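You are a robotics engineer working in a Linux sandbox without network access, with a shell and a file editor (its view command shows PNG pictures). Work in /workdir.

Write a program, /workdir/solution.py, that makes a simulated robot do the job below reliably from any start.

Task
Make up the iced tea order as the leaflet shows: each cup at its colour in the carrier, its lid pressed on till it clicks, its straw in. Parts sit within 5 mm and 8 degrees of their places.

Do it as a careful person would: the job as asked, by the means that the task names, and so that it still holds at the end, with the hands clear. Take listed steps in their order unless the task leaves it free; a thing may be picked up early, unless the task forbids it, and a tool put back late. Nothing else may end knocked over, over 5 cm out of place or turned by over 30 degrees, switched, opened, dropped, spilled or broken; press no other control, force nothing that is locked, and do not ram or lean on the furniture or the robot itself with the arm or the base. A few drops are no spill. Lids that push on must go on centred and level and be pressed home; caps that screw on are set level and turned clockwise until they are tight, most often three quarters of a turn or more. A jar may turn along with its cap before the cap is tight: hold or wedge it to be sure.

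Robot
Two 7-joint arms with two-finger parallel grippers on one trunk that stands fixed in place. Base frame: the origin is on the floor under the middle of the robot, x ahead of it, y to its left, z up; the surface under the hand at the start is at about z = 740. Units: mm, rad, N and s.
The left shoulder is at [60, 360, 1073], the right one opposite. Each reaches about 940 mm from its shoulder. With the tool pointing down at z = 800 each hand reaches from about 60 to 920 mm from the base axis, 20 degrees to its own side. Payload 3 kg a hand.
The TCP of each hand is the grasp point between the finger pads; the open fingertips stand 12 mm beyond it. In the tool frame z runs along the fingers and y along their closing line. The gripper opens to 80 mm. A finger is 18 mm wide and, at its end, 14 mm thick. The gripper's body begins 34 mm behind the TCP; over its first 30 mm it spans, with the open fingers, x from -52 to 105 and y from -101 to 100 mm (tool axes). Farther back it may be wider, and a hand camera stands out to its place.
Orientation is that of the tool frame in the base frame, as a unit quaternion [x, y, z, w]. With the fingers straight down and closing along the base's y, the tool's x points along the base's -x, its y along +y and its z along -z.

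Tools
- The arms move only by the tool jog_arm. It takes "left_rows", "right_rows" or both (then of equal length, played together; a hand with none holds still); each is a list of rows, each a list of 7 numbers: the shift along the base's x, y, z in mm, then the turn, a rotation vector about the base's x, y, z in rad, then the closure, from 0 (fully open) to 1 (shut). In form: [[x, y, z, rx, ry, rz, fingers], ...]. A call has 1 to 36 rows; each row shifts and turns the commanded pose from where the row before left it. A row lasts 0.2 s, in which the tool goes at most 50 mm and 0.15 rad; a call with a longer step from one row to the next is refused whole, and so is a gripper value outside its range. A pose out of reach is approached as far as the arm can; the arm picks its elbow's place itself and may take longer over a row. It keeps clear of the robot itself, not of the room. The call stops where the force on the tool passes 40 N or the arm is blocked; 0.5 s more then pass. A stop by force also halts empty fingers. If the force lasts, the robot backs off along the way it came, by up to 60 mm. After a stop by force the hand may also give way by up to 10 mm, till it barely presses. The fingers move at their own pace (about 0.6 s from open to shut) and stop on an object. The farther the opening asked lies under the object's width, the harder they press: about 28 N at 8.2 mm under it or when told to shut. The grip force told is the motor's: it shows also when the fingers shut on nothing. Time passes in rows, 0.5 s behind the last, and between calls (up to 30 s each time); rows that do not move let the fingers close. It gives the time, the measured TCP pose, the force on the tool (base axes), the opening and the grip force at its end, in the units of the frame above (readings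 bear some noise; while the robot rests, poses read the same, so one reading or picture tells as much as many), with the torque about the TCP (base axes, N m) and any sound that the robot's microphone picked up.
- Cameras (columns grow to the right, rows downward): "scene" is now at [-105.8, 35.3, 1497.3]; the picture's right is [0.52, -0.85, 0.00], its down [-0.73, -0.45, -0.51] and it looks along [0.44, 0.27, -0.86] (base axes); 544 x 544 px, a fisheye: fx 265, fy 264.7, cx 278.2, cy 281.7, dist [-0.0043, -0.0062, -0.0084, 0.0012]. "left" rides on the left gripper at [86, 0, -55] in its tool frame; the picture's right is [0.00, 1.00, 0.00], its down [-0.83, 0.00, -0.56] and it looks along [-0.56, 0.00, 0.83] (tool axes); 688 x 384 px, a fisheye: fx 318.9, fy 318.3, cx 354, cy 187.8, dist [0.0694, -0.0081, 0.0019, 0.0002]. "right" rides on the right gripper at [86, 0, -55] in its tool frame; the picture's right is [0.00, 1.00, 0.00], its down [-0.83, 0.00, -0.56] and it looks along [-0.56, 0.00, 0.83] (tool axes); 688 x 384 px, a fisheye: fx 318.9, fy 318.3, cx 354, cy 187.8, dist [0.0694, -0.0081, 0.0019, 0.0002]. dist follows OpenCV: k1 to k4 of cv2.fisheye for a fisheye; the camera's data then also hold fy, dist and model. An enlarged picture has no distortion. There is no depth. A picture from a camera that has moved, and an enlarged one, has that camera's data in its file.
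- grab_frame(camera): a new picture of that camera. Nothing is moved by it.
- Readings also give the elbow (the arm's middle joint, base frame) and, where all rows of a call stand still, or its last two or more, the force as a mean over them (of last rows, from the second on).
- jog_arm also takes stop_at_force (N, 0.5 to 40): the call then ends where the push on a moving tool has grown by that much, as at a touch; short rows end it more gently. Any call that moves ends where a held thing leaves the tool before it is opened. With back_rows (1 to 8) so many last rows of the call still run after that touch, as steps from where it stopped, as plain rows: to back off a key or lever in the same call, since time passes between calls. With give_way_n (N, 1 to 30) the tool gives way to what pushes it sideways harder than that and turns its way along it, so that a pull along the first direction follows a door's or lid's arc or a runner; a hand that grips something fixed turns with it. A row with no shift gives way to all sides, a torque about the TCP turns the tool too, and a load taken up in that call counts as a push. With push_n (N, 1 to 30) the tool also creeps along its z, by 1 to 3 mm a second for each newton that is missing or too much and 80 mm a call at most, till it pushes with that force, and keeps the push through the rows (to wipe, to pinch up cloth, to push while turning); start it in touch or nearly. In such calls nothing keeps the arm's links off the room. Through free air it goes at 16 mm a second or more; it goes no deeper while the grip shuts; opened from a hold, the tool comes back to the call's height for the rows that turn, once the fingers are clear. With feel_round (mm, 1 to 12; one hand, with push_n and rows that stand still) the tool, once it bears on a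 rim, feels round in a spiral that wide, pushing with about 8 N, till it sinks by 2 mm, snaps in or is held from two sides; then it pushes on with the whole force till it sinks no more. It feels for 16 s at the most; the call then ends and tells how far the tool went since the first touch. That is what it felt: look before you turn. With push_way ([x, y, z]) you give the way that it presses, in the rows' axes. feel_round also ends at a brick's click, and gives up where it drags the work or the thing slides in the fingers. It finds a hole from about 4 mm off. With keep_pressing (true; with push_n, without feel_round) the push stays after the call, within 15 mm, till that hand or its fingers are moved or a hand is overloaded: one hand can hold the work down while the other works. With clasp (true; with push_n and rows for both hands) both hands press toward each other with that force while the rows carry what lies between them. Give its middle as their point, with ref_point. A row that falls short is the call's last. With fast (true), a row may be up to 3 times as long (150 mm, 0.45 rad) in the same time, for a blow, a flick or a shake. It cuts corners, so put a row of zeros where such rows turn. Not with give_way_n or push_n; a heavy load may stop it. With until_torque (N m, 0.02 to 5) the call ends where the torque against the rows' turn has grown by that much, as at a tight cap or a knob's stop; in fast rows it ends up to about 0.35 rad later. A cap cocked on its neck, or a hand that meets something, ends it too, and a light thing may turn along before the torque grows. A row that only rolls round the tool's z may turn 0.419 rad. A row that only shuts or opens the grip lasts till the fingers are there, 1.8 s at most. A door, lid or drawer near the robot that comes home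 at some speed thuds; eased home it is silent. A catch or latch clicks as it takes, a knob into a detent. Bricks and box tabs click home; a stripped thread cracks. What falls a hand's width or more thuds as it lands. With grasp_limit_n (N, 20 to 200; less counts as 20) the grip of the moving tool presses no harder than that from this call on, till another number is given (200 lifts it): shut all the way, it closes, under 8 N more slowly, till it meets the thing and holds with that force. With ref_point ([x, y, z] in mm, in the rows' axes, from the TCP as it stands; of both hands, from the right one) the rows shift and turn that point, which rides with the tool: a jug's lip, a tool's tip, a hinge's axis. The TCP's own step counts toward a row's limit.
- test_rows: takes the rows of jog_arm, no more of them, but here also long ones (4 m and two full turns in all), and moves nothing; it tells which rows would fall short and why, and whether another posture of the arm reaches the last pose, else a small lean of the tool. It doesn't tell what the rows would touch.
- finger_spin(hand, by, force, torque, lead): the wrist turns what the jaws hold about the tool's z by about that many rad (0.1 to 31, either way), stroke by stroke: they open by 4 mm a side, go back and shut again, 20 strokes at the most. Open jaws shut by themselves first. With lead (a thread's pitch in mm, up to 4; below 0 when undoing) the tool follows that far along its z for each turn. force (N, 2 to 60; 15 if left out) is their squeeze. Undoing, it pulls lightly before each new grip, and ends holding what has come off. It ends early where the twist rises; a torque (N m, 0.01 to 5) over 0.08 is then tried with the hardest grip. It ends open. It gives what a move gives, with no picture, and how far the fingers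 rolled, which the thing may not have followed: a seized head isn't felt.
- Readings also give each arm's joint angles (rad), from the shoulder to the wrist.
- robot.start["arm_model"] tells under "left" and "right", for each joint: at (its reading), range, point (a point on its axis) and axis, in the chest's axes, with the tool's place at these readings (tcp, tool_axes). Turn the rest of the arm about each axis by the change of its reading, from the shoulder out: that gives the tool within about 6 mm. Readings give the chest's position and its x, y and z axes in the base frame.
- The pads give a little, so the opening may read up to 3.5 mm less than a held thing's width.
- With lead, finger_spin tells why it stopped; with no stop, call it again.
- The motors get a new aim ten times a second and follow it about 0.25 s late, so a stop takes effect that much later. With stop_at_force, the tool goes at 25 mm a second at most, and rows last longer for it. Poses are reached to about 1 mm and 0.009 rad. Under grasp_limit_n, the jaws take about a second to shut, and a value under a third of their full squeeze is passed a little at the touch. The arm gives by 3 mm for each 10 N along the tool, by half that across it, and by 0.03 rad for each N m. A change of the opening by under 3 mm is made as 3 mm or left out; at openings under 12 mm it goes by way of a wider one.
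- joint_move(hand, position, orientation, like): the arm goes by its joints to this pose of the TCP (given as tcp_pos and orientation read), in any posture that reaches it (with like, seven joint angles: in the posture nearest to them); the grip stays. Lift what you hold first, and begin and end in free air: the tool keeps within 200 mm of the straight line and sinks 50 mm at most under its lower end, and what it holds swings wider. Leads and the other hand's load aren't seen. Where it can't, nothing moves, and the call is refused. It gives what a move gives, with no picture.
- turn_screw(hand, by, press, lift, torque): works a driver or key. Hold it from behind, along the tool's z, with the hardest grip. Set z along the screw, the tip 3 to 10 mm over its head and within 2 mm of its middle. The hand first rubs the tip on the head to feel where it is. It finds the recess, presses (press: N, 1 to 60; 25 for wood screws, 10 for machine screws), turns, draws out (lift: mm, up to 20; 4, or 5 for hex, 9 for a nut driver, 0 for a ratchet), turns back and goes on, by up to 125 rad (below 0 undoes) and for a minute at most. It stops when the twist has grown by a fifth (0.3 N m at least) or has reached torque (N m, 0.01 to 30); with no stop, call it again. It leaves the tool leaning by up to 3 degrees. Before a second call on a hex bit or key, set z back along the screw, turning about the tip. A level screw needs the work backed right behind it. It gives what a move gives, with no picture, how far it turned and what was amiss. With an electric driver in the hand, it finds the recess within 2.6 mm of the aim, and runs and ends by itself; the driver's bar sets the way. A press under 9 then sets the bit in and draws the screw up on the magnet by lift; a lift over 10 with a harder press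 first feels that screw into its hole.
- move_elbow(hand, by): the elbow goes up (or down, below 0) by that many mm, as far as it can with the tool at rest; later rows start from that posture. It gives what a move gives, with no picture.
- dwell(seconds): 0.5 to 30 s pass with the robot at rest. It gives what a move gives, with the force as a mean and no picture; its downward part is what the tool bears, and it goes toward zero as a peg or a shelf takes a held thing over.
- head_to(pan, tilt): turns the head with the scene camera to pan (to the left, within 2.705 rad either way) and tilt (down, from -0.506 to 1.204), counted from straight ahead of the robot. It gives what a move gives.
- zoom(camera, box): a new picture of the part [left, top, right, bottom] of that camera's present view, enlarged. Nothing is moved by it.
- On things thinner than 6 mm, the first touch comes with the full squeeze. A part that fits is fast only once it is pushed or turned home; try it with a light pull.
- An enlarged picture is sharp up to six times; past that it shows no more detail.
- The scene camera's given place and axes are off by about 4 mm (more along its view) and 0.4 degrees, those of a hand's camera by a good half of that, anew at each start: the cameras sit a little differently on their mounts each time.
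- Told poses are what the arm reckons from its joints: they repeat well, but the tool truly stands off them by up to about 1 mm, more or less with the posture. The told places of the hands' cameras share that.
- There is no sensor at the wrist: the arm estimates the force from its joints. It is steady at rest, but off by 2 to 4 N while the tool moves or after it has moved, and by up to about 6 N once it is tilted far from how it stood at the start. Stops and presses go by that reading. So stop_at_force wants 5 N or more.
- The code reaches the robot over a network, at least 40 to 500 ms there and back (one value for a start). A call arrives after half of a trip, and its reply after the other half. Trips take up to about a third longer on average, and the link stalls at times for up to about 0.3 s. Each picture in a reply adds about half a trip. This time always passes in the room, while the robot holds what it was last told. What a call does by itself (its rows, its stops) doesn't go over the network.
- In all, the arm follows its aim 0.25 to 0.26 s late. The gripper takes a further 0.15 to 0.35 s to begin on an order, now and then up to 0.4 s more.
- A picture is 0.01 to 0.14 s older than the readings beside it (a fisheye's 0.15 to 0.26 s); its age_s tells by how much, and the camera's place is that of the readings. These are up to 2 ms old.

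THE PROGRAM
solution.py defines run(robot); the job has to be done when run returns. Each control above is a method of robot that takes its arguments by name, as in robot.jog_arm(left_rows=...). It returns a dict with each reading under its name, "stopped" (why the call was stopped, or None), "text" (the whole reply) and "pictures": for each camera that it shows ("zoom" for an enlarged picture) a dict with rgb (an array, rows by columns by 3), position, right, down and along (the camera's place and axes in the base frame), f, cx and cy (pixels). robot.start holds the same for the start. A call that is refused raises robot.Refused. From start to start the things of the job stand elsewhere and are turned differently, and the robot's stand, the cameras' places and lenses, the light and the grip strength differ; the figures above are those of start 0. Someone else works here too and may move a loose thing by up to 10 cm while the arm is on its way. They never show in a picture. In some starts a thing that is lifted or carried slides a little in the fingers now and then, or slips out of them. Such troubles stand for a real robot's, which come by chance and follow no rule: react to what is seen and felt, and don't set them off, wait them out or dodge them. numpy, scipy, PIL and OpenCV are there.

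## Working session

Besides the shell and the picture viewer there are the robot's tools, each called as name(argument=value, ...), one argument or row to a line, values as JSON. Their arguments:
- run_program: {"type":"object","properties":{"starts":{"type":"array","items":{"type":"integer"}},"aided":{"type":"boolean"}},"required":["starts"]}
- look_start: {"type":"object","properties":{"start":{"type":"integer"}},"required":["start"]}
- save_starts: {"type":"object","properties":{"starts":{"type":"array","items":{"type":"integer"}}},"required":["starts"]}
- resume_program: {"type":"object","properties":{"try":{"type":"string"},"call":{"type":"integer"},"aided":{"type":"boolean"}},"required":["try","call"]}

Start 0 reads:
t: 0.0
left_tcp_pos: [613.8, 307.6, 1062.2]
left_orientation: [0.001, 1.0, 0.0, 0.0]
left_contact_force: [0.0, 0.0, 0.0]
left_wrist_torque: [0.0, 0.0, 0.0]
left_width: 79.9
left_grasp_force: 0.1
left_joint angles: [0.098, 0.033, -0.003, 2.051, 0.0, 1.058, 0.094]
left_elbow: [153.1, 351.1, 1385.8]
right_tcp_pos: [532.6, -169.8, 1056.0]
right_orientation: [0.001, 1.0, 0.0, 0.001]
right_contact_force: [0.0, 0.0, 0.0]
right_wrist_torque: [0.0, 0.0, 0.0]
right_width: 79.9
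right_grasp_force: 0.0
right_joint angles: [0.29, -0.098, 0.091, 2.224, 0.009, 1.014, 0.377]
right_elbow: [106.9, -337.9, 1395.9]
chest position: [0.2, -0.0, 1072.9]
chest axes: [[1.0, 0.0, 0.0], [0.0, 1.0, 0.0], [0.0, 0.0, 1.0]]
head pan, tilt: [0.546, 1.035]
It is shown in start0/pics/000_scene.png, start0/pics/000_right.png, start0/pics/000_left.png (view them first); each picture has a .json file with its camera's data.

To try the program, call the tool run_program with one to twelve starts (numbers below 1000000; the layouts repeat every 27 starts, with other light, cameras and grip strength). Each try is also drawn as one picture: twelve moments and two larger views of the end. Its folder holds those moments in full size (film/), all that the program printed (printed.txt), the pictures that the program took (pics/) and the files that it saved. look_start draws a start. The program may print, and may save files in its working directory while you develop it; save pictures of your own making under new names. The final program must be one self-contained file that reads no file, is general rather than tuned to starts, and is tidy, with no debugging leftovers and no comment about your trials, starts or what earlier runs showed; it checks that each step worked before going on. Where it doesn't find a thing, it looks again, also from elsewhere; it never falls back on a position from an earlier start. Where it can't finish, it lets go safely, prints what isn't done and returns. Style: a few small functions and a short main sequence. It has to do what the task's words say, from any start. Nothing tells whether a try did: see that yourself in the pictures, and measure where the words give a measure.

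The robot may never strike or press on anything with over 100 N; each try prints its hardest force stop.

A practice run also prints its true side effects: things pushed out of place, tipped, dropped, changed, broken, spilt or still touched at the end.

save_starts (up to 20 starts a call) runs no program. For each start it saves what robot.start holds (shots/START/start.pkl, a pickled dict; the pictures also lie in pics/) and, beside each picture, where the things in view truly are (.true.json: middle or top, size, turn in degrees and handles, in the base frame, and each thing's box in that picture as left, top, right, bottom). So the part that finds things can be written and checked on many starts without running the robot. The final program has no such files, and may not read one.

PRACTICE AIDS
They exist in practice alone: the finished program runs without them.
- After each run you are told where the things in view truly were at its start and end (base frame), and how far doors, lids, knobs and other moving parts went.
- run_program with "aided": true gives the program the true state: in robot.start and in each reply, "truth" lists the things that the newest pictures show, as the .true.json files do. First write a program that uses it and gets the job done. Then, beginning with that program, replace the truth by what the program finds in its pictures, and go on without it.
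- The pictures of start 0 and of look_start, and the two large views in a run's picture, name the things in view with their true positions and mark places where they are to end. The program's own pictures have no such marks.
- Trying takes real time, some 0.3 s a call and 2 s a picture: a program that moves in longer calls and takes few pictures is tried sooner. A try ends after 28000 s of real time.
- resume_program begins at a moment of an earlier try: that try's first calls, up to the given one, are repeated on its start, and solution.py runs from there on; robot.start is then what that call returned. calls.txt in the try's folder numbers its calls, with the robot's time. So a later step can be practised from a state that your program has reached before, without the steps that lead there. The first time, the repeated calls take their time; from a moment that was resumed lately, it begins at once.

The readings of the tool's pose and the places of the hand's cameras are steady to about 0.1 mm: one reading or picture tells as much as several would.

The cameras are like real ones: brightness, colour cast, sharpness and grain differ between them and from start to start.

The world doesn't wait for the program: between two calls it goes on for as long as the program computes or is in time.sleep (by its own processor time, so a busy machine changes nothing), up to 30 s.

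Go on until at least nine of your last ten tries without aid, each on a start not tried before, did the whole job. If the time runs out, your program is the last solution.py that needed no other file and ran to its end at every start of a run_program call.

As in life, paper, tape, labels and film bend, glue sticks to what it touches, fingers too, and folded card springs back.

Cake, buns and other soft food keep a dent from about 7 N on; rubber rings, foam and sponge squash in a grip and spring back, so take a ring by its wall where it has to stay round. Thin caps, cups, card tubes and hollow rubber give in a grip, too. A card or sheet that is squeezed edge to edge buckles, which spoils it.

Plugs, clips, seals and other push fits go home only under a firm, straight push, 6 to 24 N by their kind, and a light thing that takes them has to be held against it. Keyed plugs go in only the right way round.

```bash
cd /workdir && ls -laR . | head -50 && for f in start0/pics/*.json; do echo $f; cat $f; echo; done
```

```text
.:
total 16
drwxr-xr-x  4 agent agent 4096 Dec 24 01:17 .
drwxr-xr-x 22 root  root  4096 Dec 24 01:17 ..
drwxr-xr-x  2 agent agent 4096 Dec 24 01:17 pics
drwxr-xr-x  3 agent agent 4096 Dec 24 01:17 start0

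./pics:
total 8
drwxr-xr-x 2 agent agent 4096 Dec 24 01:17 .
drwxr-xr-x 4 agent agent 4096 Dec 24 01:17 ..

./start0:
total 12
drwxr-xr-x 3 agent agent 4096 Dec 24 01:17 .
drwxr-xr-x 4 agent agent 4096 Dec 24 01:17 ..
drwxr-xr-x 2 agent agent 4096 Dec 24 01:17 pics

./start0/pics:
total 1068
drwxr-xr-x 2 agent agent   4096 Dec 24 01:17 .
drwxr-xr-x 3 agent agent   4096 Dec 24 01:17 ..
-rw-r--r-- 1 agent agent    270 Jan  1  1970 000_left.json
-rw-r--r-- 1 agent agent 329174 Jan  1  1970 000_left.png
-rw-r--r-- 1 agent agent    271 Jan  1  1970 000_right.json
-rw-r--r-- 1 agent agent 353726 Jan  1  1970 000_right.png
-rw-r--r-- 1 agent agent    274 Jan  1  1970 000_scene.json
-rw-r--r-- 1 agent agent 381319 Jan  1  1970 000_scene.png
start0/pics/000_left.json
{"position": [527.9, 307.2, 1117.0], "right": [0.0018, 1.0, 0.0004], "down": [0.8276, -0.0018, 0.5612], "along": [0.5612, -0.0007, -0.8276], "f": 318.9, "cx": 354.0, "cy": 187.8, "fy": 318.3, "dist": [0.0694, -0.0081, 0.0019, 0.0002], "model": "fisheye", "age_s": 0.176}
start0/pics/000_right.json
{"position": [446.7, -169.4, 1110.7], "right": [0.0016, 1.0, -0.0005], "down": [0.8266, -0.001, 0.5627], "along": [0.5627, -0.0013, -0.8266], "f": 318.9, "cx": 354.0, "cy": 187.8, "fy": 318.3, "dist": [0.0694, -0.0081, 0.0019, 0.0002], "model": "fisheye", "age_s": 0.205}
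start0/pics/000_scene.json
{"position": [-105.8, 35.3, 1497.3], "right": [0.5196, -0.8544, 0.0], "down": [-0.7346, -0.4467, -0.5106], "along": [0.4363, 0.2653, -0.8598], "f": 265.0, "cx": 278.2, "cy": 281.7, "fy": 264.7, "dist": [-0.0043, -0.0062, -0.0084, 0.0012], "model": "fisheye", "age_s": 0.251}
```

View /workdir/start0/pics/000_scene.png

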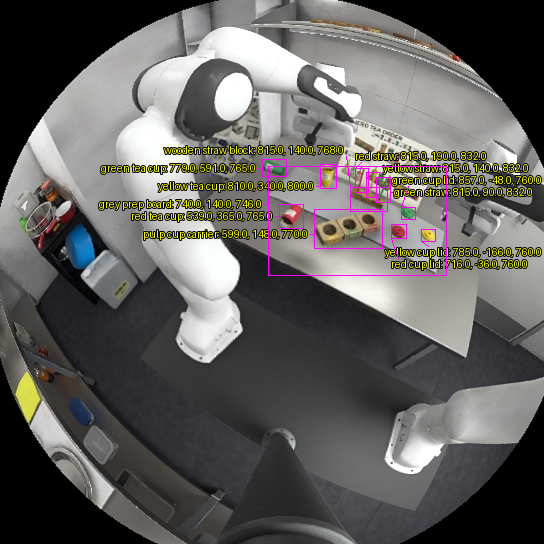

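View /workdir/start0/pics/000_right.png

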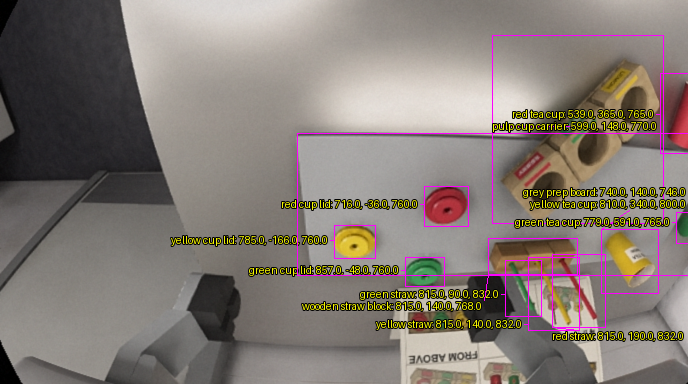

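View /workdir/start0/pics/000_left.png

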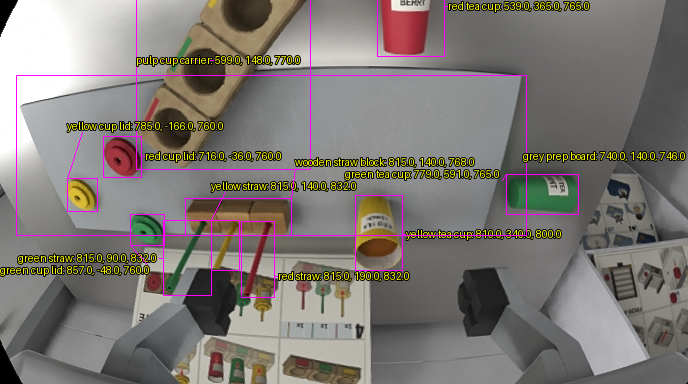

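save_starts(
  starts=[0,1,2,3,4,5,6,7,8,9,10,11,12,13],
)

```text
shots/0: start.pkl, pics/000_scene.true.json, pics/000_right.true.json, pics/000_left.true.json
shots/1: start.pkl, pics/000_scene.true.json, pics/000_right.true.json, pics/000_left.true.json
shots/2: start.pkl, pics/000_scene.true.json, pics/000_right.true.json, pics/000_left.true.json
shots/3: start.pkl, pics/000_scene.true.json, pics/000_right.true.json, pics/000_left.true.json
shots/4: start.pkl, pics/000_scene.true.json, pics/000_right.true.json, pics/000_left.true.json
shots/5: start.pkl, pics/000_scene.true.json, pics/000_right.true.json, pics/000_left.true.json
shots/6: start.pkl, pics/000_scene.true.json, pics/000_right.true.json, pics/000_left.true.json
shots/7: start.pkl, pics/000_scene.true.json, pics/000_right.true.json, pics/000_left.true.json
shots/8: start.pkl, pics/000_scene.true.json, pics/000_right.true.json, pics/000_left.true.json
shots/9: start.pkl, pics/000_scene.true.json, pics/000_right.true.json, pics/000_left.true.json
shots/10: start.pkl, pics/000_scene.true.json, pics/000_right.true.json, pics/000_left.true.json
shots/11: start.pkl, pics/000_scene.true.json, pics/000_right.true.json, pics/000_left.true.json
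shots/12: start.pkl, pics/000_scene.true.json, pics/000_right.true.json, pics/000_left.true.json
shots/13: start.pkl, pics/000_scene.true.json, pics/000_right.true.json, pics/000_left.true.json
```

look_start(
  start=1,
)

```text
t: 0.0
left_tcp_pos: [595.6, 271.1, 1033.5]
left_orientation: [-0.002, 1.0, 0.0, 0.0]
left_contact_force: [0.0, 0.0, 0.0]
left_wrist_torque: [0.0, 0.0, 0.0]
left_width: 79.9
left_grasp_force: 0.0
left_joint angles: [0.113, 0.024, 0.051, 2.14, -0.002, 0.976, 0.169]
left_elbow: [148.9, 345.9, 1386.9]
right_tcp_pos: [548.9, -262.0, 1070.8]
right_orientation: [0.0, 1.0, 0.0, 0.0]
right_contact_force: [0.0, 0.0, 0.0]
right_wrist_torque: [0.0, 0.0, 0.0]
right_width: 79.9
right_grasp_force: 0.0
right_joint angles: [0.105, -0.143, 0.089, 2.236, 0.016, 1.049, 0.187]
right_elbow: [94.9, -349.1, 1398.0]
chest position: [0.1, -0.2, 1073.0]
chest axes: [[1.0, 0.0, 0.0], [0.0, 1.0, 0.0], [0.0, 0.0, 1.0]]
head pan, tilt: [0.464, 0.469]
pictures: runs/002_start1/pics/000_scene.png, runs/002_start1/pics/000_right.png, runs/002_start1/pics/000_left.png
```

save_starts(
  starts=[14,15,16,17,18,19,20,21,22,23,24,25,26],
)

```text
shots/14: start.pkl, pics/000_scene.true.json, pics/000_right.true.json, pics/000_left.true.json
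shots/15: start.pkl, pics/000_scene.true.json, pics/000_right.true.json, pics/000_left.true.json
shots/16: start.pkl, pics/000_scene.true.json, pics/000_right.true.json, pics/000_left.true.json
shots/17: start.pkl, pics/000_scene.true.json, pics/000_right.true.json, pics/000_left.true.json
shots/18: start.pkl, pics/000_scene.true.json, pics/000_right.true.json, pics/000_left.true.json
shots/19: start.pkl, pics/000_scene.true.json, pics/000_right.true.json, pics/000_left.true.json
shots/20: start.pkl, pics/000_scene.true.json, pics/000_right.true.json, pics/000_left.true.json
shots/21: start.pkl, pics/000_scene.true.json, pics/000_right.true.json, pics/000_left.true.json
shots/22: start.pkl, pics/000_scene.true.json, pics/000_right.true.json, pics/000_left.true.json
shots/23: start.pkl, pics/000_scene.true.json, pics/000_right.true.json, pics/000_left.true.json
shots/24: start.pkl, pics/000_scene.true.json, pics/000_right.true.json, pics/000_left.true.json
shots/25: start.pkl, pics/000_scene.true.json, pics/000_right.true.json, pics/000_left.true.json
shots/26: start.pkl, pics/000_scene.true.json, pics/000_right.true.json, pics/000_left.true.json
```

```bash
cd /workdir && ls shots/0 shots/0/pics && cat shots/0/pics/000_scene.true.json && python3 -c "
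import pickle
s=pickle.load(open('shots/0/start.pkl','rb'))
for k,v in s.items():
    if k=='pictures':
        for c,p in v.items():
            print(c,{a:(b.shape if a=='rgb' else b) for a,b in p.items()})
    else: print(k,v)
"; nproc; free -g; python3 --version; pip list 2>/dev/null
```

```text
shots/0:
pics
start.pkl

shots/0/pics:
000_left.json
000_left.png
000_left.true.json
000_right.json
000_right.png
000_right.true.json
000_scene.json
000_scene.png
000_scene.true.json
{"time_s": 0.0, "things": [{"name": "pulp cup carrier", "centre": [599.0, 148.0, 770.0], "size": [252.0, 80.0, 38.0], "yaw": -41.0, "tilt": 5, "foot_top_z": [740.0, 800.0], "box": [314, 209, 382, 248]}, {"name": "yellow tea cup", "centre": [810.0, 340.0, 800.0], "size": [58.0, 58.0, 95.0], "yaw": -90.0, "tilt": 0, "foot_top_z": [752.0, 847.0], "box": [320, 164, 336, 188]}, {"name": "yellow straw", "centre": [815.0, 140.0, 832.0], "size": [8.0, 8.0, 150.0], "yaw": -90.0, "tilt": 0, "foot_top_z": [757.0, 907.0], "box": [366, 172, 379, 197]}, {"name": "green tea cup", "centre": [779.0, 591.0, 765.0], "size": [58.0, 58.0, 95.0], "yaw": -23.0, "tilt": 86, "foot_top_z": [729.0, 802.0], "box": [262, 159, 286, 176]}, {"name": "green straw", "centre": [815.0, 90.0, 832.0], "size": [8.0, 8.0, 150.0], "yaw": -90.0, "tilt": 0, "foot_top_z": [757.0, 907.0], "box": [376, 177, 390, 202]}, {"name": "red tea cup", "centre": [539.0, 365.0, 765.0], "size": [58.0, 58.0, 95.0], "yaw": 92.0, "tilt": 86, "foot_top_z": [729.0, 802.0], "box": [279, 204, 303, 228]}, {"name": "red straw", "centre": [815.0, 190.0, 832.0], "size": [8.0, 8.0, 150.0], "yaw": -90.0, "tilt": 0, "foot_top_z": [757.0, 907.0], "box": [355, 168, 368, 192]}, {"name": "yellow cup lid", "centre": [785.0, -166.0, 760.0], "size": [63.0, 63.0, 16.0], "yaw":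 -96.0, "tilt": 0, "foot_top_z": [752.0, 768.0], "box": [421, 229, 435, 241]}, {"name": "green cup lid", "centre": [857.0, -48.0, 760.0], "size": [63.0, 63.0, 16.0], "yaw": 61.0, "tilt": 0, "foot_top_z": [752.0, 768.0], "box": [401, 207, 415, 219]}, {"name": "red cup lid", "centre": [716.0, -36.0, 760.0], "size": [63.0, 63.0, 16.0], "yaw": 87.0, "tilt": 0, "foot_top_z": [752.0, 768.0], "box": [391, 224, 406, 238]}, {"name": "grey prep board", "centre": [740.0, 140.0, 746.0], "size": [760.0, 260.0, 12.0], "yaw": -90.0, "tilt": 0, "foot_top_z": [740.0, 752.0], "box": [268, 166, 446, 275]}, {"name": "wooden straw block", "centre": [815.0, 140.0, 768.0], "size": [150.0, 40.0, 33.0], "yaw": -90.0, "tilt": 0, "foot_top_z": [752.0, 785.0], "box": [350, 187, 387, 211]}]}stopped None
text t: 0.0
left_tcp_pos: [613.8, 307.6, 1062.2]
left_orientation: [0.001, 1.0, 0.0, 0.0]
left_contact_force: [0.0, 0.0, 0.0]
left_wrist_torque: [0.0, 0.0, 0.0]
left_width: 79.9
left_grasp_force: 0.1
left_joint angles: [0.098, 0.033, -0.003, 2.051, 0.0, 1.058, 0.094]
left_elbow: [153.1, 351.1, 1385.8]
right_tcp_pos: [532.6, -169.8, 1056.0]
right_orientation: [0.001, 1.0, 0.0, 0.001]
right_contact_force: [0.0, 0.0, 0.0]
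right_wrist_torque: [0.0, 0.0, 0.0]
right_width: 79.9
right_grasp_force: 0.0
right_joint angles: [0.29, -0.098, 0.091, 2.224, 0.009, 1.014, 0.377]
right_elbow: [106.9, -337.9, 1395.9]
chest position: [0.2, -0.0, 1072.9]
chest axes: [[1.0, 0.0, 0.0], [0.0, 1.0, 0.0], [0.0, 0.0, 1.0]]
head pan, tilt: [0.546, 1.035]
t 0.0
left_tcp_pos [613.8, 307.6, 1062.2]
left_orientation [0.001, 1.0, 0.0, 0.0]
left_contact_force [0.0, 0.0, 0.0]
left_wrist_torque [0.0, 0.0, 0.0]
left_width 79.9
left_grasp_force 0.1
left_joint angles [0.098, 0.033, -0.003, 2.051, 0.0, 1.058, 0.094]
left_elbow [153.1, 351.1, 1385.8]
right_tcp_pos [532.6, -169.8, 1056.0]
right_orientation [0.001, 1.0, 0.0, 0.001]
right_contact_force [0.0, 0.0, 0.0]
right_wrist_torque [0.0, 0.0, 0.0]
right_width 79.9
right_grasp_force 0.0
right_joint angles [0.29, -0.098, 0.091, 2.224, 0.009, 1.014, 0.377]
right_elbow [106.9, -337.9, 1395.9]
chest position [0.2, -0.0, 1072.9]
chest axes [[1.0, 0.0, 0.0], [0.0, 1.0, 0.0], [0.0, 0.0, 1.0]]
head pan, tilt [0.546, 1.035]
scene {'position': array([-105.8,   35.3, 1497.3]), 'right': array([ 0.5196, -0.8544,  0.    ]), 'down': array([-0.7346, -0.4467, -0.5106]), 'along': array([ 0.4363,  0.2653, -0.8598]), 'f': 265.0, 'cx': 278.2, 'cy': 281.7, 'fy': 264.7, 'dist': array([-0.0043, -0.0062, -0.0084,  0.0012]), 'model': 'fisheye', 'age_s': 0.251, 'rgb': (544, 544, 3)}
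right {'position': array([ 446.7, -169.4, 1110.7]), 'right': array([ 1.6e-03,  1.0e+00, -5.0e-04]), 'down': array([ 0.8266, -0.001 ,  0.5627]), 'along': array([ 0.5627, -0.0013, -0.8266]), 'f': 318.9, 'cx': 354.0, 'cy': 187.8, 'fy': 318.3, 'dist': array([ 0.0694, -0.0081,  0.0019,  0.0002]), 'model': 'fisheye', 'age_s': 0.205, 'rgb': (384, 688, 3)}
left {'position': array([ 527.9,  307.2, 1117. ]), 'right': array([1.8e-03, 1.0e+00, 4.0e-04]), 'down': array([ 0.8276, -0.0018,  0.5612]), 'along': array([ 5.612e-01, -7.000e-04, -8.276e-01]), 'f': 318.9, 'cx': 354.0, 'cy': 187.8, 'fy': 318.3, 'dist': array([ 0.0694, -0.0081,  0.0019,  0.0002]), 'model': 'fisheye', 'age_s': 0.176, 'rgb': (384, 688, 3)}
arm_model {'left': {'at': [0.09721, 0.03368, -0.00262, 2.05024, -0.00035, 1.05802, 0.09355], 'range': [[-2.86234, 2.86234], [-1.72788, 1.72788], [-2.86234, 2.86234], [0.10472, 3.03687], [-2.86234, 2.86234], [-0.57596, 3.12414], [-3.64774, 2.07694]], 'point': [[60.0, 360.0, 0.0], [60.0, 360.0, 0.0], [70.6, 359.0, 315.8], [152.7, 351.2, 313.0], [526.0, 315.8, 196.4], [526.0, 315.8, 196.4], [613.6, 307.5, 89.4]], 'axis': [[0.0, 0.0, -1.0], [0.097, 0.9953, 0.0], [-0.0335, 0.0033, -0.9994], [0.0944, 0.9955, 0.0001], [-0.8673, 0.0822, 0.4909], [0.0945, 0.9955, 0.0004], [0.0004, -0.0004, 1.0]], 'slides': [False, False, False, False, False, False, False], 'tcp': [613.6, 307.6, -10.6], 'tool_axes': [[-1.0, 0.001, 0.0004], [0.001, 1.0, 0.0004], [-0.0004, 0.0004, -1.0]]}, 'right': {'at': [0.2892, -0.09756, 0.09163, 2.22372, 0.00942, 1.01404, 0.37629], 'range': [[-2.86234, 2.86234], [-1.72788, 1.72788], [-2.86234, 2.86234], [0.10472, 3.03687], [-2.86234, 2.86234], [-0.57596, 3.12414], [-3.64774, 2.07694]], 'point': [[60.0, -360.0, 0.0], [60.0, -360.0, 0.0], [30.5, -368.8, 314.5], [106.7, -338.2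, 322.5], [450.5, -202.1, 190.0], [450.5, -202.1, 190.0], [532.5, -169.9, 83.1]], 'axis': [[0.0, 0.0, 1.0], [-0.2851, 0.9585, 0.0], [-0.0934, -0.0278, 0.9952], [-0.3712, 0.9285, -0.0089], [0.7906, 0.311, -0.5275], [-0.3665, 0.9304, -0.0008], [0.0013, -0.0004, -1.0]], 'slides': [False, False, False, False, False, False, False], 'tcp': [532.6, -169.9, -16.9], 'tool_axes': [[-1.0, 0.001, -0.0013], [0.001, 1.0, -0.0004], [0.0013, -0.0004, -1.0]]}}
2
               total        used        free      shared  buff/cache   available
Mem:               3           0           3           0           0           3
Swap:              0           0           0
Python 3.13.15
```

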